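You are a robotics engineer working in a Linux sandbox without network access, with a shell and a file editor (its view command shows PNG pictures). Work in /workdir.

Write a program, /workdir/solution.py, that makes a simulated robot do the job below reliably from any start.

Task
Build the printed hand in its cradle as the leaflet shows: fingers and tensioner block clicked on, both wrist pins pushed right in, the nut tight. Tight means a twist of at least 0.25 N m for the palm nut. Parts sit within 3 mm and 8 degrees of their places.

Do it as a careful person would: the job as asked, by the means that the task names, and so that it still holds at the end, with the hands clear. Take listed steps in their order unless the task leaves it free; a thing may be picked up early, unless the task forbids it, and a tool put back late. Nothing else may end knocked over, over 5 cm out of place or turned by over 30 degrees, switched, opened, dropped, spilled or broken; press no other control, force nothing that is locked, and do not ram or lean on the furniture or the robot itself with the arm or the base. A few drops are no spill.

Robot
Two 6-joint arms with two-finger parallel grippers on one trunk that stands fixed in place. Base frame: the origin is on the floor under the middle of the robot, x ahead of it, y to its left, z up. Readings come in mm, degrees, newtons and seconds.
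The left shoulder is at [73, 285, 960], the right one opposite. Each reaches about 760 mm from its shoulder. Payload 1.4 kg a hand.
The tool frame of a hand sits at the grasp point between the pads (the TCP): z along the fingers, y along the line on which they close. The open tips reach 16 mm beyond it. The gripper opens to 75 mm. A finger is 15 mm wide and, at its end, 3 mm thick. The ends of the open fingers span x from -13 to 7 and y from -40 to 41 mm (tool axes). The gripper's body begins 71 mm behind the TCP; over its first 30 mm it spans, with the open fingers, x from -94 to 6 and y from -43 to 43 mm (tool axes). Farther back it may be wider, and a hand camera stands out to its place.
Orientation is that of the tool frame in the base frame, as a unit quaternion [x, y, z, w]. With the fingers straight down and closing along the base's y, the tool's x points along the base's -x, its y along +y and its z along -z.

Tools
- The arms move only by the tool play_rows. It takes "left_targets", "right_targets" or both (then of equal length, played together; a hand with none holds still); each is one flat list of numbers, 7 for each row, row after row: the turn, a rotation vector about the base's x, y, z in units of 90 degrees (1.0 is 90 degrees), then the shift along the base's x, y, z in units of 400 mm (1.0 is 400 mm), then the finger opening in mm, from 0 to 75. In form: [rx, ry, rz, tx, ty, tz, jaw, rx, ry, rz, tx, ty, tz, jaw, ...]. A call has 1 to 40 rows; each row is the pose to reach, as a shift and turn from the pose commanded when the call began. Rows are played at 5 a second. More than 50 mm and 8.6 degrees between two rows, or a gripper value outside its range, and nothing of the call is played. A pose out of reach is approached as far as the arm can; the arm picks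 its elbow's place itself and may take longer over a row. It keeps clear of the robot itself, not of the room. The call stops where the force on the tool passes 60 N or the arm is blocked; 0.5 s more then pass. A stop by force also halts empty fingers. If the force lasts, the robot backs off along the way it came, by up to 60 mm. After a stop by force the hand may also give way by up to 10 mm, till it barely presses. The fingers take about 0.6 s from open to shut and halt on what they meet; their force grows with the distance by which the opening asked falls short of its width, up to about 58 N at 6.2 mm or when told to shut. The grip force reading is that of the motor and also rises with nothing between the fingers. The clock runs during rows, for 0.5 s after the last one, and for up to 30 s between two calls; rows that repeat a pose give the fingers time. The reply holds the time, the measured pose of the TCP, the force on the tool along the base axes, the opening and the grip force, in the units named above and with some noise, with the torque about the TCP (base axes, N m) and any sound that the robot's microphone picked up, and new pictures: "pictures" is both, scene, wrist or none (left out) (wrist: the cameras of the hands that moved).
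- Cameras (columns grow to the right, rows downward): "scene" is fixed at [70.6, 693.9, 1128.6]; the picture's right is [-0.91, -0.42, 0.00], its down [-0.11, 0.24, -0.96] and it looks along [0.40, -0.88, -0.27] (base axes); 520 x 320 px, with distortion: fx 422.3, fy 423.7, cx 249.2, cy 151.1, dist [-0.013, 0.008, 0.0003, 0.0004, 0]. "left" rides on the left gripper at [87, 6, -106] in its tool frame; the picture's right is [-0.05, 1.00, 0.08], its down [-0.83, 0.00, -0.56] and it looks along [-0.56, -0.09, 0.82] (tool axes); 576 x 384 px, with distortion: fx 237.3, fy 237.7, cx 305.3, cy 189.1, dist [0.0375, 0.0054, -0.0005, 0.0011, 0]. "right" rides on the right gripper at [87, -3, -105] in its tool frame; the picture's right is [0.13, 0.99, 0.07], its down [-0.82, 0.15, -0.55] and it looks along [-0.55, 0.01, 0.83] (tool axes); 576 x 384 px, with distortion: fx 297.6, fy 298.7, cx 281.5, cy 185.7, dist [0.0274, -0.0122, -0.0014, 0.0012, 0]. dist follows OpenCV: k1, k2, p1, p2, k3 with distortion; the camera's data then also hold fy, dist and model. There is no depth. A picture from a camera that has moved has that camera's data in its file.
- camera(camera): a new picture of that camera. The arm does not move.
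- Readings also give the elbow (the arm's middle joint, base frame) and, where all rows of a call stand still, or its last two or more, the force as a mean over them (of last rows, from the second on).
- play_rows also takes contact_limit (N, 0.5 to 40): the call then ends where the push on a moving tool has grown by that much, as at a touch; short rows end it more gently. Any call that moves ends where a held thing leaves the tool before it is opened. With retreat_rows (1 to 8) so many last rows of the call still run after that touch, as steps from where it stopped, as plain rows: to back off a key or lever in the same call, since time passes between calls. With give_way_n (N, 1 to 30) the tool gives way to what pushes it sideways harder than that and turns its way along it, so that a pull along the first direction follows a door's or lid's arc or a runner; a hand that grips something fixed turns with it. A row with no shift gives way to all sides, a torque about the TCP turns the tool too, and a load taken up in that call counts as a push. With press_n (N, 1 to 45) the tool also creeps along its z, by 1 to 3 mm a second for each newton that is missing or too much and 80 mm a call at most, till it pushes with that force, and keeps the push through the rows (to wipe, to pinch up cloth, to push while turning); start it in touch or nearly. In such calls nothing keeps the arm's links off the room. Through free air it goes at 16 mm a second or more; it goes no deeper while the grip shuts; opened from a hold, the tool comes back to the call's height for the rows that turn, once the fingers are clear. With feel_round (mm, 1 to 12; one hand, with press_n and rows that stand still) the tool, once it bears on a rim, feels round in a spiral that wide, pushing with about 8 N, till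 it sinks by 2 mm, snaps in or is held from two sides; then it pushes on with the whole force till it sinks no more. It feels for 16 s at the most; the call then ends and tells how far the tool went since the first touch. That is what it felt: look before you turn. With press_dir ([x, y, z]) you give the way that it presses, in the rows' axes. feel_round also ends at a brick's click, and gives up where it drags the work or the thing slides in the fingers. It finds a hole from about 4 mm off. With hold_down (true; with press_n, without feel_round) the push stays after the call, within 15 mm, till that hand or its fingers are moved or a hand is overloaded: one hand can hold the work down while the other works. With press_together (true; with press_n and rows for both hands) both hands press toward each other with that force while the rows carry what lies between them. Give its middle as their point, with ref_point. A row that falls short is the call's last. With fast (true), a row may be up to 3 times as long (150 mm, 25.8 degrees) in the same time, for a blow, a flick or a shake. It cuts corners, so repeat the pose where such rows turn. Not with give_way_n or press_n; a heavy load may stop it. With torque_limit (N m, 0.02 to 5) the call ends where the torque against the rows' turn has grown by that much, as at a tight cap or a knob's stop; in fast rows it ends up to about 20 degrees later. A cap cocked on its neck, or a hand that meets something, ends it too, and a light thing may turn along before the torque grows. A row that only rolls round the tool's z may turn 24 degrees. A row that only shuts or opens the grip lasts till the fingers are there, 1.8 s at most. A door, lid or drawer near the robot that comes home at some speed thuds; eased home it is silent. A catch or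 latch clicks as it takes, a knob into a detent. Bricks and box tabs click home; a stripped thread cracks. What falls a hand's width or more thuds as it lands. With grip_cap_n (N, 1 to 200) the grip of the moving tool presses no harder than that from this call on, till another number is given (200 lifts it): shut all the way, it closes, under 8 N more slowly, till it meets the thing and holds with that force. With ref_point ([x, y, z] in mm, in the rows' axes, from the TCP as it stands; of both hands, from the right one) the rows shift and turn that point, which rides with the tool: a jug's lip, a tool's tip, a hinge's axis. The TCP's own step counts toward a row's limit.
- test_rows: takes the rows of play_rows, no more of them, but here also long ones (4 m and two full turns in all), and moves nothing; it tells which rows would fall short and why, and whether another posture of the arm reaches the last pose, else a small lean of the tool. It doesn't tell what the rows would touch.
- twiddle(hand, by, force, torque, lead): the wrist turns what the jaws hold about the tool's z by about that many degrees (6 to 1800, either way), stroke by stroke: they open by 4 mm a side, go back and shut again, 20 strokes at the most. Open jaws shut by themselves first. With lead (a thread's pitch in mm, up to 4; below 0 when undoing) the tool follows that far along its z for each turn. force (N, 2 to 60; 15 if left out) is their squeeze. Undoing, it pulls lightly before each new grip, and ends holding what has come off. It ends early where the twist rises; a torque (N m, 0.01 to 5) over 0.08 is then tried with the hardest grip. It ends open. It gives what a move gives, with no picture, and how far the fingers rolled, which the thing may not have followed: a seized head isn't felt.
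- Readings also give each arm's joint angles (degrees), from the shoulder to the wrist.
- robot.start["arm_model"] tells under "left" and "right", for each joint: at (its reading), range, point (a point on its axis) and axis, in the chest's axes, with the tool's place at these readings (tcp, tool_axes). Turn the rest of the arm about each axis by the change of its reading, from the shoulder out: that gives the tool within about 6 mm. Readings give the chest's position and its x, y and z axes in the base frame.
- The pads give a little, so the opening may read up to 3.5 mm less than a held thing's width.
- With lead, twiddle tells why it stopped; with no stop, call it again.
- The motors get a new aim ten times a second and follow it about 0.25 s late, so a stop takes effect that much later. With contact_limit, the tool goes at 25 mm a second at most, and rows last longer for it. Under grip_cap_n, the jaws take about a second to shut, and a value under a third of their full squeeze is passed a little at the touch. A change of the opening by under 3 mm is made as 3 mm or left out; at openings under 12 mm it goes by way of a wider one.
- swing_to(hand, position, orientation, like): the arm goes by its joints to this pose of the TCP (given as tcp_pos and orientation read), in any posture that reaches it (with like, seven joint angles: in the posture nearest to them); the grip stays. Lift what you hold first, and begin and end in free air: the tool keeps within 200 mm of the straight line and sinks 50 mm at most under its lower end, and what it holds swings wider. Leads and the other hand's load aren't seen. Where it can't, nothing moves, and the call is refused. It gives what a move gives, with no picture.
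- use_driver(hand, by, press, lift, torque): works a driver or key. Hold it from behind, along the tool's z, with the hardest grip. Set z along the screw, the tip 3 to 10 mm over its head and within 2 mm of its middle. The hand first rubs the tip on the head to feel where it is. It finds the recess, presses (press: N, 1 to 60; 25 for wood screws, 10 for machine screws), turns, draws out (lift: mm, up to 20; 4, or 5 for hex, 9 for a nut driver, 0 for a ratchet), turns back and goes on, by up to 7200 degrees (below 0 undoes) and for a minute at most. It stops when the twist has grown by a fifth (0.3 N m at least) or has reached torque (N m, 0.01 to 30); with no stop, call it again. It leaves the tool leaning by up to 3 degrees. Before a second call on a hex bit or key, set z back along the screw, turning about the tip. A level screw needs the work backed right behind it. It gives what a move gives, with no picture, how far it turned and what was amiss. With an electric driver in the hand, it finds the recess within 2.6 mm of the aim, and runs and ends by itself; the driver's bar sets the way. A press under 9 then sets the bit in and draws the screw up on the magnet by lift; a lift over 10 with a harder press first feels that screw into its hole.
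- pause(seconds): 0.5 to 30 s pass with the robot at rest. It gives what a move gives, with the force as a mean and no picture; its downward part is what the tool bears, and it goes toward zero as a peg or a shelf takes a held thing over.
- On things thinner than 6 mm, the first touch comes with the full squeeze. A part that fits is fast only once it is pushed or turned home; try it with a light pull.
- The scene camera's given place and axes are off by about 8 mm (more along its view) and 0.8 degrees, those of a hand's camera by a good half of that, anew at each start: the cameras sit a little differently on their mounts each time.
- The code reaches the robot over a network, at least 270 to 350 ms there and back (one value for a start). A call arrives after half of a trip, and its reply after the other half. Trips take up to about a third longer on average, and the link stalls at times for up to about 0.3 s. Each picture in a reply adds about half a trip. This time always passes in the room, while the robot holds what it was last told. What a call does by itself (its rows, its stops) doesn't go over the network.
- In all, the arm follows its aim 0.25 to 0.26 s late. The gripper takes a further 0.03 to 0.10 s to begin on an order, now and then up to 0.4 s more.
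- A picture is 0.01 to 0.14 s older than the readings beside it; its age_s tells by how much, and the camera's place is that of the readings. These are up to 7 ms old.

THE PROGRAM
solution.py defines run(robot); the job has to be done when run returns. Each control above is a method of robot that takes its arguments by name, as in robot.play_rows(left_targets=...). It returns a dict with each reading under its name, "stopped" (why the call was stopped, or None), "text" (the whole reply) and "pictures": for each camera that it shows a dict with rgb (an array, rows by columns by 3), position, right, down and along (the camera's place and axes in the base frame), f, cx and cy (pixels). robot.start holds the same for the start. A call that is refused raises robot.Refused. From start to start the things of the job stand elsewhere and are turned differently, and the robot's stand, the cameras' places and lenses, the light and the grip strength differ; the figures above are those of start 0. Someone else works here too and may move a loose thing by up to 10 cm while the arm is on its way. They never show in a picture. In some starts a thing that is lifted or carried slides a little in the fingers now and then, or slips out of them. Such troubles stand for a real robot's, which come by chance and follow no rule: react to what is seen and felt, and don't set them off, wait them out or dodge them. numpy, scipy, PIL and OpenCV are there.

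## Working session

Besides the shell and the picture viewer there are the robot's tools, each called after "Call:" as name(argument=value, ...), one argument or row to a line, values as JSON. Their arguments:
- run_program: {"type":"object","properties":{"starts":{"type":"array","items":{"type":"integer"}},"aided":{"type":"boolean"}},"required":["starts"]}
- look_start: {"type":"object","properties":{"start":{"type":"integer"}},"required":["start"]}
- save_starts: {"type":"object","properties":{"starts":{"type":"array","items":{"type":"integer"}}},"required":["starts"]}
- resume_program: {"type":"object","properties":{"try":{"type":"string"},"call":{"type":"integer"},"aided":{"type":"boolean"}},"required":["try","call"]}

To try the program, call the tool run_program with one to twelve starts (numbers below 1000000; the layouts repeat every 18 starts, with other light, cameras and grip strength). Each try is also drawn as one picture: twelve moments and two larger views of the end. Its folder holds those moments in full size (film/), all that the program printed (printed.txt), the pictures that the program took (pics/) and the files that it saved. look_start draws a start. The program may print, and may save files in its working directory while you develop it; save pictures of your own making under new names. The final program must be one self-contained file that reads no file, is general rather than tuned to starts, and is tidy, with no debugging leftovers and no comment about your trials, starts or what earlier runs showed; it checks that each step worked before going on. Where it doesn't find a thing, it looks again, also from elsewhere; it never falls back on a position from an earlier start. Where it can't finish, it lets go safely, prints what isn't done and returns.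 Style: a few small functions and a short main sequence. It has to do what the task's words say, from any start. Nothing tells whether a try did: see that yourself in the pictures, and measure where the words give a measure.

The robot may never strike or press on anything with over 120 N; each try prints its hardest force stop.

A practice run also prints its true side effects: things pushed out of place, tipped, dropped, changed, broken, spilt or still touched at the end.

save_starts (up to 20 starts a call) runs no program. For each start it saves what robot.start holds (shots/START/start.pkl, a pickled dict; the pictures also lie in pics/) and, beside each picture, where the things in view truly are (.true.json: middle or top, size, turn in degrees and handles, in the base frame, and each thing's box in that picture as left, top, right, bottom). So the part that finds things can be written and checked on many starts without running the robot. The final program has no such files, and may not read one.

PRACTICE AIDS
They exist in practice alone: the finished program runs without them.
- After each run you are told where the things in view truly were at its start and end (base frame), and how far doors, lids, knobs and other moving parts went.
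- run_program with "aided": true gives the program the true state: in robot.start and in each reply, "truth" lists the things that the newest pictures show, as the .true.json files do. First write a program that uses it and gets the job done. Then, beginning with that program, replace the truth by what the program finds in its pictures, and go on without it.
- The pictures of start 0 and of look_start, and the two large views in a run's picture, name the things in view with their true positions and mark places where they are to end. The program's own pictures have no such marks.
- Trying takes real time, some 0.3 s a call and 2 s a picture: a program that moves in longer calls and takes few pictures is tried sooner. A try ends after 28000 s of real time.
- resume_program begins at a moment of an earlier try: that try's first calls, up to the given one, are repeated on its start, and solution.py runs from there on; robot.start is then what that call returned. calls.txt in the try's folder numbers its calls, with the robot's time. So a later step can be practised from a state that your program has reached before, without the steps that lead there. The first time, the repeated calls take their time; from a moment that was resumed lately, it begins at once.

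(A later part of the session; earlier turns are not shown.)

```bash
cd /workdir && cat /tmp/q2.py; echo ------; cat /tmp/conf.py; echo -----; cat dev/harness.py; echo ----; cat dev/replay.py; cat dev/build.sh
```

```text
exec(open('dev/replay.py').read())
import io,re; OUT=sys.stdout; sys.stdout=io.StringIO()
name=sys.argv[1]; txt=open(f'runs/{name}/log.txt').read()
last=int(re.search(r'#(\d+) t=\d+ PLAN palm',txt)[1])
true=[np.array(re.search(r'PLAN %s wrist pin at \[(.*?)\]'%k,txt)[1].split()[:2],float) if re.search(r'PLAN %s wrist pin at'%k,txt) else np.array([585,-197.]) for k in ('first','second')]
R=[]
_ap=World.apart
def apart(w,view,thing):
    out=_ap(w,view,thing)
    if thing.colour=='black':
        s=w.track(view,thing,4,0.6,FIRM)
        ring = prism(circle(*w.middle(thing)[:2], 1.8 * thing.shape.radius), w.level, w.level)
        pixels = view.pixels(moved(inv(view.camera()), ring))
        dark = view.likeness('black', pixels) * view.shows(pixels) * ~w.hidden(view, ring)
        sh=thing.shape; px=view.pixels(moved(s.pose,sh.skin)); ok=view.shows(px)&~sh.hides(inv(s.pose)[:3,3],sh.skin)&(sh.skin_paints=='own')
        own=np.median(np.float32(view.read(view.hsv,px[ok])[:,2])) if ok.any() else 1
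        ratio=np.float32(view.read(view.hsv,pixels)[:,2])/own
        R.append((LOG.n,thing.name[0],id(thing.frame),thing.pose()[:2,3],s.score,out,*[1-(dark*ramp(ratio,a,b)).mean() for a,b in ((2,1.3),(2.5,1.5))],thing.frame))
    return out
World.apart=apart
replay(name,last+1); sys.stdout=OUT
rows=[]
for k,g in itertools.groupby(R,key=lambda r:r[2]):
    g=list(g); sc=[sum(r[4]*r[i] for r in g)/(len(g)+.2) for i in (5,6,7)]
    t=min(norm(g[0][3]-x) for x in true)<15
    if g[0][1]=='s' or g[0][0]>41: rows.append((t,g[0][0],g[0][3],sc))
print(name[-3:],'TRUE',*['#%d%s'%(n,_f(sc,2)) for t,n,p,sc in rows if t],'FALSE',*['#%d%s%s'%(n,_f(p,0),_f(sc,2)) for t,n,p,sc in sorted(rows,key=lambda r:-r[3][1]) if not t][:3])
------
import re,glob,numpy as np
R=[]
for f in sorted(glob.glob('runs/04[0-3]_start*/log.txt')+glob.glob('runs/039_start*/log.txt')):
    for l in open(f):
        m=re.match(r'#\d+ t=\d+ PLAN (.*) at',l)
        if m: name=m[1]
        m=re.match(r'\s*#(\d+) confirm (\w+) e=([\d.]+) c=([\d.]+) lat ([\d.]+).*?(?:true \[(.*?)\].*)?$',l)
        if m: R.append((f[5:8]+'_'+f[14:17],m[1],name,m[2],float(m[3]),float(m[4]),float(m[5]),np.linalg.norm(np.array(m[6].split(),float)).round(1) if m[6] else -1))
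print(len(R))
print('low colour, e>=.45'); [print(*r) for r in sorted(R,key=lambda r:r[4]) if r[5]<=.06 and r[4]>=.45]
print('rejected though right',[(r[0],r[2],r[4],r[5]) for r in R if r[3]=='False' and 0<=r[7]<3 and r[5]>.06])
-----


# ================= development harness
import pickle, sys, time, traceback, zlib
np.set_printoptions(suppress=True, precision=1, linewidth=200)
_run = run; ONLY = None
def _f(v, p=1): return '[' + ' '.join('%.*f' % (p, x) for x in v) + ']'
class Enough(BaseException): pass
class Logged:
    def __init__(s, robot):
        s.r, s.start, s.Refused, s.n, s.truth = robot, robot.start, robot.Refused, 0, None
        s.f = None if getattr(robot, 'replay', 0) == 1 else open('log.pkl', 'wb'); s.put('start', {}, robot.start)
    def put(s, name, kw, r):
        if s.f: pickle.dump(zlib.compress(pickle.dumps((name, kw, r)), 1), s.f); s.f.flush()
    def __getattr__(s, name):
        def call(**kw):
            if s.n > (900 if ONLY else 2300) or time.time() - T0 > 6600: raise Enough()
            r = getattr(s.r, name)(**kw); s.n += 1; s.put(name, kw, r); s.last = r
            if r.get('truth') and r.get('pictures'): s.truth = r['truth']
            extra = [l for l in r['text'].split('\n') if not l.startswith(('t:', 'left_', 'right_', 'chest', 'left joints', 'right joints', 'picture', 'truth', 'stops so'))] if name != 'camera' else []
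            o = {k: v for k, v in kw.items() if 'targets' not in k and k != 'press_dir'}
            if extra:
                h = kw.get('hand') or ('left' if 'left_targets' in kw else 'right')
                print(f'    #{s.n} {name} F={r.get(h + "_ft_force")} w={r.get(h + "_opening")}', ' | '.join(extra)[:300])
            return r
        return call
def _wrap(owner, name, after):
    f = getattr(owner, name) if owner else globals()[name]
    def g(*a, **k):
        out = f(*a, **k); after(out, *a); return out
    setattr(owner, name, g) if owner else globals().__setitem__(name, g)
def _truth(w, p):
    if not LOG.truth or not p.frame: return ''
    m = w.middle(p); t = min(LOG.truth, key=lambda t: norm(np.array(t['centre']) - m) + 30 * (p.name.split()[-1] not in t['name']))
    return f"| true {_f(np.array(t['centre']) - m)} {t['yaw']:.0f} {t.get('tilt')}" if p.name.split()[-1] in t['name'] else ''
def _pose(T): return _f(np.r_[T[:3, 3], yaw_of(T), np.degrees(np.arccos(np.clip(T[2, 2], -1, 1)))], 0)
def _plan(out, w, arms, p, c):
    g, relay = out
    print(f'#{LOG.n} t={time.process_time():.0f} PLAN {p.name} at', _pose(p.pose()), *([g.arm.side, 'cost %.0f w %.0f' % (g.cost, g.width), 'lean %.0f' % np.degrees(np.arcsin(-(p.pose() @ g.hold)[2, 0])), 'slack' + _f(g.slack, 0) if any(g.slack) else ''] if g else ['NONE']), '' if relay is None else f'relay {_pose(relay)}')
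_wrap(None, 'plan', _plan)
_wrap(World, 'find', lambda out, w, t, views, *a: setattr(t, 'score', out) or len(views) < 18 and print(f'  #{LOG.n} find {t.name} {len(views)}v {t.score:.2f}', _pose(t.pose()) if out else 'NOT FOUND', _truth(w, t)))
def _track(out, w, v, t, *a):
    t.seen = out
    if out:
        a, b = moved(out.pose, t.shape.middle), moved(w.seen_from(v, t.pose()), t.shape.middle)
        t.news = 'e=%.2f c=%.2f lat %.1f ray %.1f rot %.1f' % (out.edges, out.colours, norm(np.cross(a, unit(b))), norm(a) - norm(b), norm(twist(inv(out.pose) @ w.seen_from(v, t.pose()))[:3]))
    else: t.news = 'unseen'
_wrap(World, 'track', _track)
_wrap(Builder, 'confirm', lambda out, b, p: print(f'  #{LOG.n} confirm {out} {p.news}', _truth(b.world, p)))
_wrap(Builder, 'inspect_hold', lambda out, b, p, *a: print(f'  #{LOG.n} hold w={b.arm.opening} {p.news}', _f(twist(p.frame.local() @ b.grasp.hold)), _truth(b.world, p)))
def _off(b, p): return _f(twist(inv(b.seat(p)) @ p.pose()))
_wrap(Builder, 'lower', lambda out, b, p, *a: print(f'  #{LOG.n} LOWER {p.name}', _off(b, p), 'base', _off(b, p.base) if p.base is not b.cradle else ''))
_wrap(Builder, 'mount', lambda out, b, p, *a: print(f'  #{LOG.n} RESULT {p.name} {p.news}', _off(b, p), _truth(b.world, p)))
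_wrap(Builder, 'fasten', lambda out, b, p: print(f'  #{LOG.n} FAST {p.name} True real={time.time() - T0:.0f}'))
_wrap(None, 'plan_bridge', lambda out, *a: print(f'  #{LOG.n} BRIDGE', out[0].side, '[%.0f]' % out[2], _f(out[0].joints(out[1]), 0)))
_wrap(Builder, 'wind', lambda out, b, c, w: print(f'  #{LOG.n} WIND {-1 if out is None else out:.2f} z={b.parts[13].places[0][2, 3]:.1f}', *TQ) or TQ.clear()); TQ = []
_wrap(Arm, 'turn', lambda out, arm, poses, *a: TQ.append('%d:%.0f/%.0f' % (len(poses), 100 * arm.torque[2], norm((arm.tool() - poses[-1])[:3, 3]))))
def _press(out, arm, T, force=0, *a):
    if force > 4.5: print(f'      #{LOG.n} press {force:.0f}', _f(arm.force, 0), _f(arm.torque, 2), _f(twist(inv(np.reshape(T, (-1, 4, 4))[0]) @ arm.tool())), arm.heard.upper())
_wrap(Arm, 'press', _press)
T0 = time.time()
_add = Builder.add
def _add2(b, p):
    if p.base is not b.cradle and not p.base.mounted or ONLY and not any(word in p.name for word in ONLY): return
    try: return _add(b, p)
    except Trouble: print('NOT DONE', p.name)
    except Exception: traceback.print_exc(file=sys.stdout); raise Enough()
    if b.grasp: b.recover(p)
_dh = Builder.drive_home
Builder.drive_home = lambda b, pins: all(p.mounted for p in pins) and _dh(b, pins)
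_wrap(Builder, 'gauge', lambda out, b, v, p: print(f'  #{LOG.n} GAUGE {p.name} {out:.1f} e=0.00', 'cuff', _off(b, p.base), _truth(b.world, p)))
_wrap(Builder, 'tap', lambda out, b, p, *a: print(f'  #{LOG.n} TAP {p.name}'))
_wrap(Builder, 'bridge', lambda out, b, p, rocks: print(f'  #{LOG.n} BRIDGED {p.name} {out}/{rocks} {b.arm.heard}'))
_wrap(Builder, 'sort_by_hue', lambda out, b, k: print('HUES', k, *['%s %.0f>%.0f' % (p.colour, np.median(p.hues), p.tint[0]) for p in b.parts if k in p.name and p.frame]))
_wrap(None, 'plan_lift', lambda out, *a: any(out) and print(f'  #{LOG.n} SHIFT', _f(out, 0)))
Builder.add = _add2
_dis = Builder.dislodged
def _dis2(b):
    out = list(_dis(b)); p = b.parts[0]; s = p.mounted and p.seen
    if s: print(f'  #{LOG.n} SEAT {len(out)} e={s.edges:.2f} st={s.view.stretch:.2f}', _f(twist(inv(b.seat(p)) @ s.view.camera() @ b.world.rescaled(s.pose))))
    return out
Builder.dislodged = _dis2
_wrap(Builder, 'take_stock', lambda out, b: print('STOCK scale %.3f level %.1f' % (b.world.scale, b.world.level), _pose(b.cradle.pose()), _pose(b.world.things[-1].pose()), ' '.join('%.2f' % p.score if p.frame else 'NO:' + p.name for p in b.parts)))
_wrap(Builder, '__init__', lambda out, b, *a: globals().__setitem__('B', b))
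def run(robot):
    global LOG
    LOG = Logged(robot); out = sys.stdout
    if LOG.f: sys.stdout = open('log.txt', 'w', buffering=1)
    try: _run(LOG)
    except Enough: print('ENOUGH Error')
    except Exception: traceback.print_exc(file=sys.stdout)
    finally: sys.stdout = out
----
# offline replay of a logged run with the current solution.py (dev build). b=replay('008_start18', 38) stops before call 39.
import sys,pickle,json,zlib
exec(compile(open('/workdir/solution.py').read(),'solution.py','exec'))
class Stop(BaseException): pass
def records(name):
    f=open(f'/workdir/runs/{name}/log.pkl','rb')
    while True:
        try: yield pickle.loads(zlib.decompress(pickle.load(f)))
        except EOFError: return
class Replay:
    replay=1
    class Refused(Exception): pass
    def __init__(s,name,last): s.it=records(name); s.start=next(s.it)[2]; s.n=0; s.last=last
    nxt=None; prev=None
    def peek(s):
        if s.nxt is None:
            try: s.nxt=next(s.it)
            except StopIteration: raise Stop()
        return s.nxt
    def take(s):
        out=s.peek(); s.nxt=None; s.n+=1; LOG.n=s.n-1
        if s.n>s.last: raise Stop()
        if out[0]!='camera': s.prev=out[2]
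        return out[2]
    def __getattr__(s,name):
        def call(**kw):
            if name=='camera':
                while s.peek()[0]!='camera': B.arm.note(s.take())
                return s.take()
            nm,k,r=s.peek()
            if 'grip_cap_n' in kw:
                while nm=='play_rows' and 'grip_cap_n' not in k: B.arm.note(s.take()); nm,k,r=s.peek()
            if nm==name and ('grip_cap_n' in k)==('grip_cap_n' in kw): return s.take()
            LOG.n=s.n-1
            return {**(s.prev or s.start),'stopped':None}
        return call
_init=Builder.__init__
def _init2(b,r): globals()['B']=b; _init(b,r)
Builder.__init__=_init2
_plan0=plan
def replay(name,last=10**9):
    import re
    R={int(m[0]):list(map(float,m[1].split())) for m in re.findall(r'#(\d+) t=\d+ PLAN.*relay \[(.*)\]',open(f'/workdir/runs/{name}/log.txt').read())}
    def plan2(*a):
        g,relay=_plan0(*a); r=R.get(LOG.n)
        if relay is not None and r and norm(relay[:2,3]-r[:2])>3: relay=at(*r[:2],0,r[3]-yaw_of(relay))@at(*-relay[:2,3])@relay
        return g,relay
    globals()['plan']=plan2
    try: run(Replay(name,last))
    except Stop: pass
    return B
def overlay(w,view,things=None,k=2,crop=None,poses=None):
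    im=cv2.resize(view.rgb.astype(np.uint8),None,fx=k,fy=k,interpolation=cv2.INTER_CUBIC)
    for t in things or w.things:
        if t.frame:
            seen=w.seen_from(view,t.pose()); idx,_=w.open_edges(view,t,seen)
            for u,v in (view.pixels(moved(seen,t.shape.points[idx]))+.5)*k-.5: im[min(int(round(v)),im.shape[0]-1),min(int(round(u)),im.shape[1]-1)]=(0,255,255)
    return im if crop is None else im[crop[1]*k:crop[3]*k,crop[0]*k:crop[2]*k]
def show(ims,cols=2,out='/workdir/v/a.png'):
    ims=list(ims); h=max(i.shape[0] for i in ims); w=max(i.shape[1] for i in ims)
    S=np.zeros((h*((len(ims)+cols-1)//cols),w*min(cols,len(ims)),3),np.uint8)
    for i,im in enumerate(ims): S[i//cols*h:i//cols*h+im.shape[0],i%cols*w:i%cols*w+im.shape[1]]=im
    cv2.imwrite(out,S[...,::-1])
#!/bin/bash
cd /workdir; cat src/[0-9]*.py > solution.py
for f in "$@"; do if [ $f = dev ]; then cat dev/harness.py >> solution.py; else cat $f >> solution.py; fi; done
python3 -m py_compile solution.py
```

```bash
cd /workdir && cat src/40_arm.py
```

```text
# ---------------------------------------------------------------- arms

SET_OFF, UPPER_ARM, FOREARM, WRIST, TOOL = 20.0, 264.0, 252.2, 74.0, np.array([44, 0, 166.3])
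LIMITS = np.array([[-140, -85, 13, -86.5, -85, -116], [140, 115, 158, 86.5, 85, 116]])
STIFFNESS = np.array([80, 80, 80, 10, 10, 10]) * np.pi / 180  # N m a degree
FRICTION = np.array([0.26, 0.29, 0.41, 0.33, 0.33, 0.24])  # how far a moving joint without load trails its aim
TAKE_UP = np.array([0.19, 0.08, 0.16, 0.5, 0.14, 0.12])  # the turn over which its friction changes sides
PAD, FINGERTIP = np.array([[-2, 0, 8], [5.7, 0, 14.2]])
MOST_LEAD = 29  # with its aim turned farther from the hand, an arm counts as blocked
OUT_OF_REACH = 'a pose was out of reach'


def forward(q):
    """The tool's pose, seen from the arm's foot, at joint angles q."""
    lean = np.cumsum(q[1:4])
    wrist = np.array([UPPER_ARM, FOREARM, WRIST]) @ np.exp(1j * np.radians(lean))
    return (at(yaw=q[0]) @ pose((0, lean[2], 0), (SET_OFF + wrist.imag, 0, wrist.real))
            @ pose((q[4], 0, 0)) @ at(yaw=q[5]) @ at(*TOOL))


def inverse(T):
    """Joint angles for one or many tool poses. Out of reach, the elbow is past its limit."""
    x, y, z = np.moveaxis(T[..., :3, 3] - T[..., :3, :3] @ TOOL, -1, 0)
    bearing = np.arctan2(y, x)
    axes = (T[..., 0, :3] + 1j * T[..., 1, :3]) * np.exp(-1j * bearing)[..., None]
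    lean = np.arctan2(axes[..., 2].real, T[..., 2, 2])
    reach = z + 1j * (np.hypot(x, y) - SET_OFF) - WRIST * np.exp(1j * lean)
    elbow = np.arccos(np.clip((abs(reach) ** 2 - UPPER_ARM ** 2 - FOREARM ** 2) / (2 * UPPER_ARM * FOREARM), -1, 0.975))
    shoulder = np.angle(reach / (UPPER_ARM + FOREARM * np.exp(1j * elbow)))
    return np.degrees(np.stack([bearing, shoulder, elbow, (lean - shoulder - elbow + np.pi) % (2 * np.pi) - np.pi,
                                -np.arcsin(axes[..., 2].imag), np.arctan2(axes[..., 0].imag, axes[..., 1].imag)], -1))


def lead(q, force, point, torque=0):
    """How far past q the joints have to aim for a force at a point and a torque about z, all in the tool's frame."""
    steps = np.array([twist(inv(forward(q) @ at(*point)) @ forward(q + step) @ at(*point)) for step in np.degrees(np.eye(6) / 1000)])
    return (steps[:, 3:] @ force + 1000 * np.radians(steps[:, 2]) * torque) / STIFFNESS


def strain(q):
    """A cost that grows as the joints near their limits, and is endless beyond them."""
    room = np.minimum(q - LIMITS[0], LIMITS[1] - q) / (1, 1, 2.5, 1, 1, 1)
    return np.where(room.min(-1) < 2, np.inf, 12 * (ramp(room, 14, 2) ** 2).sum(-1))


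def sag(q):
    """How far the joints give under the arm's own weight."""
    upper, fore, hand = np.moveaxis(np.sin(np.radians(np.cumsum(q[..., 1:4], axis=-1))), -1, 0)
    return np.multiply.outer(0.3 * upper + 0.17 * fore, np.eye(6)[1]) + np.multiply.outer(0.45 * hand, np.eye(6)[3])


def camera_pose(data):
    T = at(*data['position'])
    T[:3, :3] = Rotation.from_matrix(np.transpose([data['right'], data['down'], data['along']])).as_matrix()
    return T


class Trouble(Exception):
    """A step did not work."""


class Arm:
    """One arm. Its poses are true ones: the readings, corrected by what the camera has seen."""

    def __init__(self, robot, side, estimate):
        self.robot, self.side, self.estimate = robot, side, estimate
        self.heard, self.catches = '', 0  # a catch snaps as it takes, and pops as it lets go
        self.foot = Frame(estimate, None, at(60, 300 if side == 'left' else -300, 960), (0.3, 0.5, 0.1, 12, 12, 4))
        self.offsets = estimate.unknowns(0.8, 0.8, 0.8, 3, 3, 3)
        self.q, self.drag, self.bias = np.zeros((3, 6))
        self.note(robot.start)
        self.aim, self.jaw, self.view, self.astray = self.q, 75, None, False
        bracket = inv(self.foot.base @ forward(self.q)) @ camera_pose(robot.start['pictures'][side])
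        self.bracket = Frame(estimate, None, bracket, (0.4, 0.4, 0.4, 8, 8, 15))
        home = np.array([0, 20, 75, 85, 0, 0])
        estimate.learn(self.unknowns(), lambda: np.r_[(self.real(home) - self.foot.base @ forward(home))[:3, 3] / 3, 0, 0, 0])

    def note(self, reply):
        T = at(*reply[self.side + '_tcp_pos'])
        T[:3, :3] = Rotation.from_quat(reply[self.side + '_orientation']).as_matrix()
        q = inverse(inv(self.foot.base) @ T)
        self.q, self.drag, self.opening = q, self.drags([q])[0], reply[self.side + '_opening']
        self.force, self.torque = np.array([reply[self.side + '_ft_force'], reply[self.side + '_wrist_torque']])
        self.posture = list(map(float, reply[self.side + '_joint angles']))
        heard = reply.get('heard', '')
        self.heard, self.catches = self.heard + heard, self.catches + heard.count('snap') - heard.count('pop')
        return reply

    def drags(self, path):
        """How far friction holds each joint back along a path from here."""
        drags = [self.drag]
        for q, turn in zip(path, np.diff([self.q, *path], axis=0)):
            load = sag(q) * np.eye(6)[1]
            full = np.sign(turn) * (FRICTION + 1.55 * load) - 0.5 * load
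            drags.append(full + (drags[-1] - full) * np.exp(-abs(turn) / TAKE_UP))
        return np.array(drags[1:])

    def unknowns(self):
        return np.r_[self.foot.own, self.offsets]

    def real(self, q):
        return self.foot.pose() @ forward(q + self.estimate.x[self.offsets] + sag(q))

    def find_camera(self, data):
        """Learns from the fingers in a picture how the camera sits on its bracket."""
        picture, jaws = Picture(data), Shape(jaw_solids(self.side, self.opening))
        seen = inv(self.bracket.base)
        poses = shifted(seen, around(12, 1), around(12, 1), around(26, 2))
        index = jaws.edges(self.bracket.base[:3, 3], 400)
        seen = poses[picture.agreement(jaws, poses, index, 2).argmax()]
        for _ in range(2):
            seen, _ = picture.fit(jaws, seen, jaws.edges(inv(seen)[:3, 3]), (0.4, 0.4, 0.4, 5, 5, 5))
        self.estimate.learn(self.bracket.own, lambda: twist(self.bracket.pose() @ seen) / 0.2)
        self.estimate.solve()

    def photograph(self):
        self.view = View(self, self.robot.camera(camera=self.side)['pictures'][self.side], self.opening)
        return self.view

    def correction(self):
        return self.view.tool.local() if self.view else np.eye(4)

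    def tool(self):
        return self.real(self.q) @ self.correction()

    def joints(self, T):
        q = inverse(inv(self.foot.pose()) @ T @ inv(self.correction()))
        return q - sag(q) - self.estimate.x[self.offsets]

    def strain(self, T):
        """The cost of a pose, which has to be within reach both as it is read and as it truly is."""
        q = self.joints(T)
        q[..., 2] = np.minimum(q[..., 2], inverse(inv(self.foot.base) @ T)[..., 2])
        return strain(q)

    def play(self, aims, **options):
        """Sends the arm through the given joint angles. Returns why it did not get to the last, if so."""
        start, poses = forward(self.aim), []
        for a, b in itertools.pairwise([self.aim, *aims]):
            step = twist(inv(forward(a)) @ forward(b))
            poses += map(forward, np.linspace(a, b, int(max(norm(step[:3]) / 8.3, norm(step[3:]) / 45)) + 2)[1:])
        rows = [[*twist(T @ inv(start))[:3] / 90, *(T - start)[:3, 3] / 400, self.jaw] for T in poses]
        reply = self.note(self.robot.play_rows(**{self.side + '_targets': np.ravel(rows).tolist()}, **options))
        mishap = reply['stopped'] or any(key.startswith(self.side + ' hand') for key in reply) and OUT_OF_REACH
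        self.aim = aims[-1]
        if mishap:
            self.steady()
        return mishap

    def steady(self):
        """Makes the pose that the arm has got to the commanded one, which a call that falls short leaves open."""
        T, self.aim, self.astray = self.foot.base @ forward(self.q), self.q, True
        with contextlib.suppress(self.robot.Refused):
            self.note(self.robot.swing_to(hand=self.side, position=T[:3, 3].tolist(), like=self.posture,
                                          orientation=Rotation.from_matrix(T[:3, :3]).as_quat().tolist()))
            self.astray = False

    def follow(self, waypoints, pace=32):
        """Moves through free air by way of the given joint angles. Tells whether all were within reach."""
        path = []
        for a, b in itertools.pairwise([self.q, *np.clip(waypoints, *LIMITS)]):
            steps = [twist(inv(A) @ B) for A, B in itertools.pairwise(map(forward, np.linspace(a, b, 6)))]
            count = 5 * max(max(norm(step[:3]) / 7, norm(step[3:]) / pace) for step in steps)
            path += list(np.linspace(a, b, int(count) + 2)[1:])
        for batch in np.array_split(path + self.drags(path) + self.bias, len(path) // 20 + 1):
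            mishap = self.play(batch)
            if mishap is OUT_OF_REACH:
                return False
            if mishap:
                raise Trouble(mishap)
        self.bias = 0.65 * self.bias + 0.23 * np.clip(self.aim - self.q - self.drag, -2, 2) * (len(path) < 6)
        return True

    def glide(self, T):
        start = self.tool()
        step = twist(inv(start) @ T)
        shares = np.linspace(0, 1, int(norm(step[3:]) / 12) + 2)[1:]
        return self.follow([self.joints(start @ untwist(step * share)) for share in shares])

    def rise(self, height):
        self.glide(at(z=height) @ self.tool())
        if self.astray:
            self.steady()

    def settle(self, T, within):
        """Moves to a pose till the tool is within the given distance, or distances along x, y and z."""
        for leeway in (1, 1, 1, 1, 1, 1, 1.3, 1.6, 2, 3):
            if norm((self.tool() - T)[:3, 3] / within) < leeway and near(self.tool(), T, 7, leeway) or not self.glide(T):
                break
        self.astray |= leeway > 1
        if not near(self.tool(), T, 7, 3):
            raise Trouble('the hand was held up')

    def pushing(self, q, force, point):
        """The lead for a force, and how far it would turn the aim from the hand. To lessen that, the force leans outwards."""
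        q, outward = q + self.estimate.x[self.offsets], at(yaw=q[0])[:3, 0] * norm(force)
        for ahead in np.linspace(*(lead(q, (force + slant * outward) @ forward(q)[:3, :3], point) for slant in (0, 0.36)), 13):
            turn = norm(twist(inv(forward(q)) @ forward(q + ahead))[:3])
            if turn < 26:
                break
        return ahead * MOST_LEAD / max(turn, MOST_LEAD), turn

    def press(self, T, force=0, point=PAD, rows=4, way=Z):
        """Moves to a pose where the tool may touch something, and pushes against a way at a point of the tool."""
        q = self.joints(T)
        aim = q + self.drags([q])[0] + self.bias + self.pushing(q, -force * way, point)[0]
        rows = max(rows, min(int(abs(aim - self.aim).max() / 1.5), 16))
        return self.play(np.linspace(self.aim, aim, rows + 1)[1:])

    def creep(self, T, offset):
        """Moves in a straight line from an offset towards a pose, till it is there or bears lightly on something."""
        way = unit(offset)
        for share in np.linspace(1, 0, int(norm(offset) / 4) + 2)[1:]:
            goal = at(*share * offset) @ T
            self.press(goal, rows=1)
            error = (self.tool() - goal)[:3, 3]
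            if error @ way > 4:
                break
            self.bias -= 0.3 * (self.joints(at(*error * (1 - way * Z)) @ goal) - self.joints(goal))
        self.press(goal, 4 if error @ way > 4 else 4 * way[2], way=way)

    def snap_in(self, loads, point, axis=0 * Z):
        """Presses down on a point till something snaps, each load a force and a tilt about an axis. Returns how many it took."""
        T, count, mishap = self.tool(), 0, None
        while count < len(loads) and 'snap' not in self.heard and not mishap:
            (force, tilt), count = loads[count], count + 1
            mishap = self.press(pose(tilt * axis, point) @ at(*-point) @ T, force, moved(inv(T), point))
        self.press(T)
        return count

    def turn(self, poses, torque):
        """Moves through the given poses with a light push along the fingers and a torque about them."""
        path = self.joints(poses)
        return self.play(path + self.drags(path) + self.bias + [lead(q, 5 * Z, (0, 0, 0), torque) for q in path])

    def aloft(self, T):
        """A pose over T from which the arm can swing round, clear of the table's things and of the trunk."""
        spot = (T - self.foot.base)[:2, 3]
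        spot = self.foot.base[:2, 3] + unit(spot) * np.clip(norm(spot), 280, 430)
        return at(*spot - T[:2, 3], max(0, 900 - T[2, 3])) @ T

    def travel(self, T):
        start = self.tool()
        waypoints = [T] if near(start, T, 70, 25) else [self.aloft(start), self.aloft(T), T]
        self.follow(self.joints(np.array(waypoints)))

    def park(self):
        rest = self.real(np.array([70 if self.side == 'left' else -70, 16, 80, 82, 0, 0]))
        if not near(self.tool(), rest, 30, 10):
            self.travel(rest)

    def grip(self, jaw, force=200):
        self.jaw = min(jaw, 75)
        self.play([self.aim] * 3, grip_cap_n=force)
```

```bash
cd /workdir && grep -n "PLAN nut" runs/043_start188/log.txt | head -3; awk '/PLAN nut/{f=1} f{print; n++} n>34{exit}' runs/043_start188/log.txt | cut -c1-190; echo; grep -n -m40 "hold\|LOWER palm" runs/043_start174/log.txt | cut -c1-170 | head -30
```

```text
283:#839 t=185 PLAN nut at [299 -559 736 -109 1] right cost 1 w 23 lean -0  
300:#875 t=207 PLAN nut at [431 -428 748 110 90] right cost 3 w 23 lean -18  relay [430 -420 741 60 23]
308:#900 t=218 PLAN nut at [426 -441 748 112 90] right cost 9 w 23 lean 30  relay [410 -440 741 45 23]
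#839 t=185 PLAN nut at [299 -559 736 -109 1] right cost 1 w 23 lean -0  
  #841 confirm True e=0.83 c=0.65 lat 0.2 ray 0.9 rot 0.9 
  #844 confirm True e=0.69 c=0.68 lat 0.2 ray -2.8 rot 0.9 
  #848 hold w=22.7 e=0.68 c=0.75 lat 0.7 ray -0.3 rot 0.9 [0.1 -0.6 -0.0 -1.2 -0.2 -0.2] 
  #851 hold w=22.7 e=0.55 c=0.76 lat 0.2 ray 0.1 rot 4.3 [0.6 2.6 -0.0 -1.9 -0.0 -0.4] 
  #853 hold w=22.7 e=0.65 c=0.74 lat 0.0 ray -0.2 rot 2.7 [0.3 3.9 -0.1 -2.1 -0.1 -0.4] 
  #853 SEAT 0 e=0.55 st=0.00 [0.3 -0.8 -0.1 0.4 -0.1 0.7]
  #858 hold w=22.7 e=0.53 c=0.79 lat 0.1 ray -1.3 rot 2.7 [0.0 4.5 -0.1 -2.2 -0.2 -0.4] 
  #858 LOWER nut [-0.6 2.5 -0.5 -1.5 -1.0 0.5] base [0.4 -2.0 0.4 1.6 0.4 1.3]
  #860 hold w=22.7 e=0.57 c=0.77 lat 0.1 ray -1.8 rot 2.6 [-0.1 6.4 -0.1 -2.5 -0.3 -0.4] 
  #864 hold w=22.7 e=0.68 c=0.61 lat 0.3 ray -2.8 rot 3.3 [-0.2 4.8 -0.1 -2.2 -0.2 -0.5] 
  #864 SEAT 1 e=0.40 st=0.00 [1.2 -1.5 0.6 0.4 -1.3 11.4]
nut: the hand is not in its cradle
  #867 hold w=22.7 e=0.65 c=0.73 lat 0.2 ray -1.4 rot 1.7 [0.0 6.0 -0.1 -2.5 -0.1 -0.6] 
  #873 confirm False e=0.26 c=0.23 lat 7.6 ray -1.1 rot 1.5 
  #873 find nut 1v 0.27 [431 -428 748 110 90] 
  #875 SEAT 0 e=0.11 st=0.00 [-0.8 -0.2 -3.6 -4.0 3.7 -0.5]
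#875 t=207 PLAN nut at [431 -428 748 110 90] right cost 3 w 23 lean -18  relay [430 -420 741 60 23]
  #877 confirm True e=0.53 c=0.71 lat 6.3 ray -0.3 rot 3.1 
  #880 confirm True e=0.39 c=0.89 lat 4.7 ray -0.2 rot 3.6 
  #882 confirm True e=0.41 c=0.88 lat 0.6 ray -1.0 rot 1.7 
nut: the hand was held up
  #898 confirm True e=0.53 c=0.56 lat 3.7 ray -2.2 rot 1.3 
  #898 find nut 1v 0.34 [426 -441 748 112 90] 
  #900 SEAT 0 e=0.12 st=0.00 [0.8 1.2 -3.2 -4.2 3.1 9.0]
#900 t=218 PLAN nut at [426 -441 748 112 90] right cost 9 w 23 lean 30  relay [410 -440 741 45 23]
  #902 confirm False e=0.21 c=0.67 lat 6.6 ray -1.4 rot 2.4 
  #902 find nut 1v 0.32 [459 -434 736 -1 0] 
#902 t=220 PLAN nut at [459 -434 736 -1 0] right cost 1 w 23 lean -0  
  #905 confirm False e=0.29 c=0.61 lat 8.2 ray 0.8 rot 1.3 
  #905 find nut 1v 0.38 [452 -424 748 112 90] 
#905 t=224 PLAN nut at [452 -424 748 112 90] right cost 6 w 23 lean -22  relay [430 -420 741 15 23]
  #908 confirm True e=0.47 c=0.40 lat 0.7 ray -1.4 rot 2.7 
  #911 confirm True e=0.54 c=0.63 lat 5.9 ray 1.3 rot 4.3 
  #913 confirm True e=0.46 c=0.69 lat 3.7 ray -0.0 rot 0.7 

8:  #63 hold w=13.1 e=0.65 c=0.81 lat 0.5 ray 0.2 rot 0.9 [-0.5 -0.2 -0.7 0.2 -0.1 0.0] | true [0.8 -1.5 -0.1] 114 2
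9:  #66 hold w=13.1 e=0.62 c=0.86 lat 0.1 ray -0.3 rot 0.1 [-0.4 -0.0 -0.8 0.5 -0.1 -0.1] | true [0.3 -0.9 0.5] -15 0
14:  #89 hold w=61.4 e=0.72 c=0.78 lat 0.6 ray 2.1 rot 0.3 [-0.1 0.1 -0.1 -0.9 -0.1 0.6] | true [1.9 0.1 -0.5] -15 2
15:  #92 hold w=61.4 e=0.71 c=0.76 lat 0.1 ray 0.8 rot 0.6 [0.4 0.3 0.2 -1.1 0.3 0.6] | true [-0.7 0.2 -0.0] -165 1
30:  #136 hold w=13.0 e=0.62 c=0.76 lat 0.3 ray 1.0 rot 0.4 [0.3 0.1 0.3 -0.0 0.0 0.6] | true [-0.2 -0.0 0.4] -164 2
31:  #138 hold w=13.0 e=0.60 c=0.59 lat 0.1 ray 0.7 rot 0.1 [0.2 0.1 0.3 -0.2 -0.0 0.7] | true [0.4 -0.9 0.6] -84 1
32:  #140 hold w=13.3 e=0.21 c=0.59 lat 5.1 ray -6.0 rot 1.5 [0.2 0.1 0.3 -0.2 -0.0 0.6] | true [-4.5 -1.3 -10.6] -84 6
33:  #153 hold w=13.0 e=0.28 c=0.63 lat 6.0 ray -2.3 rot 1.0 [0.2 0.1 0.3 -0.2 -0.0 0.7] | true [-3.9 -1.3 -10.5] -84 6
34:  #153 LOWER palm [0.2 -0.8 0.1 2.3 0.9 17.6] base 
35:  #155 hold w=13.0 e=0.27 c=0.61 lat 5.7 ray -3.2 rot 0.5 [0.2 0.1 0.3 -0.2 -0.0 0.7] | true [-4.4 -1.7 -8.2] -84 0
36:  #161 hold w=13.0 e=0.26 c=0.61 lat 6.0 ray -2.6 rot 0.8 [0.2 0.1 0.3 -0.2 -0.0 0.7] | true [-4.8 -1.4 -9.0] -84 1
37:  #173 hold w=13.0 e=0.28 c=0.61 lat 5.6 ray -2.5 rot 1.3 [0.1 0.1 0.3 -0.2 -0.0 0.7] | true [-4.2 -1.6 -9.3] -84 2
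38:  #173 LOWER palm [0.2 -0.7 -0.0 0.3 -0.6 17.3] base 
39:  #175 hold w=13.0 e=0.29 c=0.60 lat 5.9 ray -2.4 rot 1.2 [0.1 0.1 0.3 -0.2 -0.0 0.7] | true [-4.3 -1.6 -9.4] -84 2
40:  #176 hold w=13.0 e=0.29 c=0.61 lat 5.9 ray -2.3 rot 1.2 [0.1 0.0 0.3 -0.2 -0.1 0.7] | true [-4.4 -1.7 -9.4] -84 2
41:  #189 hold w=13.0 e=0.29 c=0.64 lat 5.8 ray -2.5 rot 1.4 [0.1 0.0 0.3 -0.2 -0.1 0.7] | true [-5.1 -1.2 -10.3] -84 5
42:  #189 LOWER palm [-0.1 -0.7 -0.3 2.2 -0.2 17.3] base 
43:  #191 hold w=13.0 e=0.29 c=0.63 lat 6.0 ray -2.5 rot 0.9 [0.1 0.0 0.3 -0.2 -0.1 0.7] | true [-4.6 -1.4 -10.3] -84 6
44:  #199 hold w=13.0 e=0.29 c=0.61 lat 5.9 ray -3.2 rot 0.8 [0.1 0.0 0.3 -0.3 -0.1 0.7] | true [-4.7 -1.6 -10.1] -84 6
45:  #213 hold w=13.0 e=0.30 c=0.61 lat 5.9 ray -2.7 rot 0.8 [-0.3 0.6 0.8 5.5 -0.5 2.3] | true [-0.0 -0.6 -3.8] -84 0
46:  #213 LOWER palm [0.9 -0.2 -0.3 -1.2 -0.3 5.9] base 
47:  #215 hold w=13.0 e=0.60 c=0.59 lat 4.2 ray 1.6 rot 1.0 [0.5 0.4 0.2 8.1 -0.1 4.8] | true [1.6 -0.4 -0.4] -84 0
48:  #221 hold w=13.0 e=0.59 c=0.60 lat 0.5 ray 0.9 rot 0.6 [0.5 0.7 0.2 8.0 -0.1 5.0] | true [1.4 -1.0 -0.7] -84 1
49:  #232 hold w=13.0 e=0.58 c=0.63 lat 1.1 ray 1.6 rot 2.5 [0.5 0.9 0.2 8.0 -0.1 4.9] | true [1.5 -0.4 -1.8] -84 3
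50:  #232 LOWER palm [-0.0 0.4 0.1 -0.7 -0.0 6.1] base 
51:  #234 hold w=13.0 e=0.58 c=0.63 lat 1.0 ray 1.2 rot 2.2 [0.7 3.1 0.1 7.8 -0.1 5.0] | true [1.0 -0.7 -0.6] -84 3
52:  #236 hold w=13.0 e=0.59 c=0.62 lat 0.2 ray 1.0 rot 0.3 [0.7 3.3 0.1 7.7 -0.0 5.2] | true [1.1 -0.8 0.2] -84 1
53:  #245 hold w=13.0 e=0.62 c=0.54 lat 0.1 ray 0.7 rot 0.2 [0.6 3.2 0.2 7.6 -0.0 5.3] | true [1.7 -1.1 0.1] -84 0
54:  #245 LOWER palm [-0.0 -0.2 0.1 -1.6 -0.2 1.9] base 
60:  #260 hold w=15.2 e=0.63 c=0.17 lat 0.7 ray 0.6 rot 0.4 [0.3 0.3 -0.2 0.1 -0.1 0.0] | true [1.2 -1.4 -0.1] -65 0
```

```bash
cd /workdir && python3 /tmp/conf.py | cut -c1-400
```

```text
3176
low colour, e>=.45
043_191 1380 tensioner block False 0.49 0.03 0.6 -1
043_210 1050 tensioner block False 0.49 0.01 2.9 -1
039_119 1277 tensioner block False 0.5 0.04 1.0 -1
039_119 1289 tensioner block False 0.5 0.06 0.9 -1
043_176 639 yellow tip False 0.5 0.0 4.5 10.5
042_173 2153 tensioner block False 0.51 0.04 1.0 -1
043_209 1296 tensioner block False 0.51 0.03 0.7 -1
043_209 1284 tensioner block False 0.54 0.02 0.7 -1
042_173 2141 tensioner block False 0.55 0.03 1.1 -1
043_173 1338 tensioner block False 0.55 0.04 1.1 -1
043_191 1368 tensioner block False 0.55 0.01 1.0 -1
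043_210 1038 tensioner block False 0.58 0.01 2.0 -1
043_192 548 orange tip False 0.72 0.04 0.3 1.4
043_174 699 orange tip False 0.73 0.03 0.2 0.8
043_174 711 orange tip False 0.73 0.05 0.2 0.6
043_192 796 orange tip False 0.73 0.06 0.6 1.3
043_192 787 orange tip False 0.74 0.05 0.7 2.4
043_192 843 red tip False 0.78 0.05 0.4 2.0
043_192 756 orange tip False 0.79 0.04 0.5 1.9
043_192 738 orange tip False 0.81 0.02 0.2 2.3
043_192 747 orange tip False 0.82 0.04 0.5 2.0
rejected though right [('039_109', 'first wrist pin', 0.38, 1.0), ('039_125', 'palm', 0.38, 0.92), ('043_192', 'palm', 0.28, 0.84), ('043_192', 'palm', 0.28, 0.86)]
```

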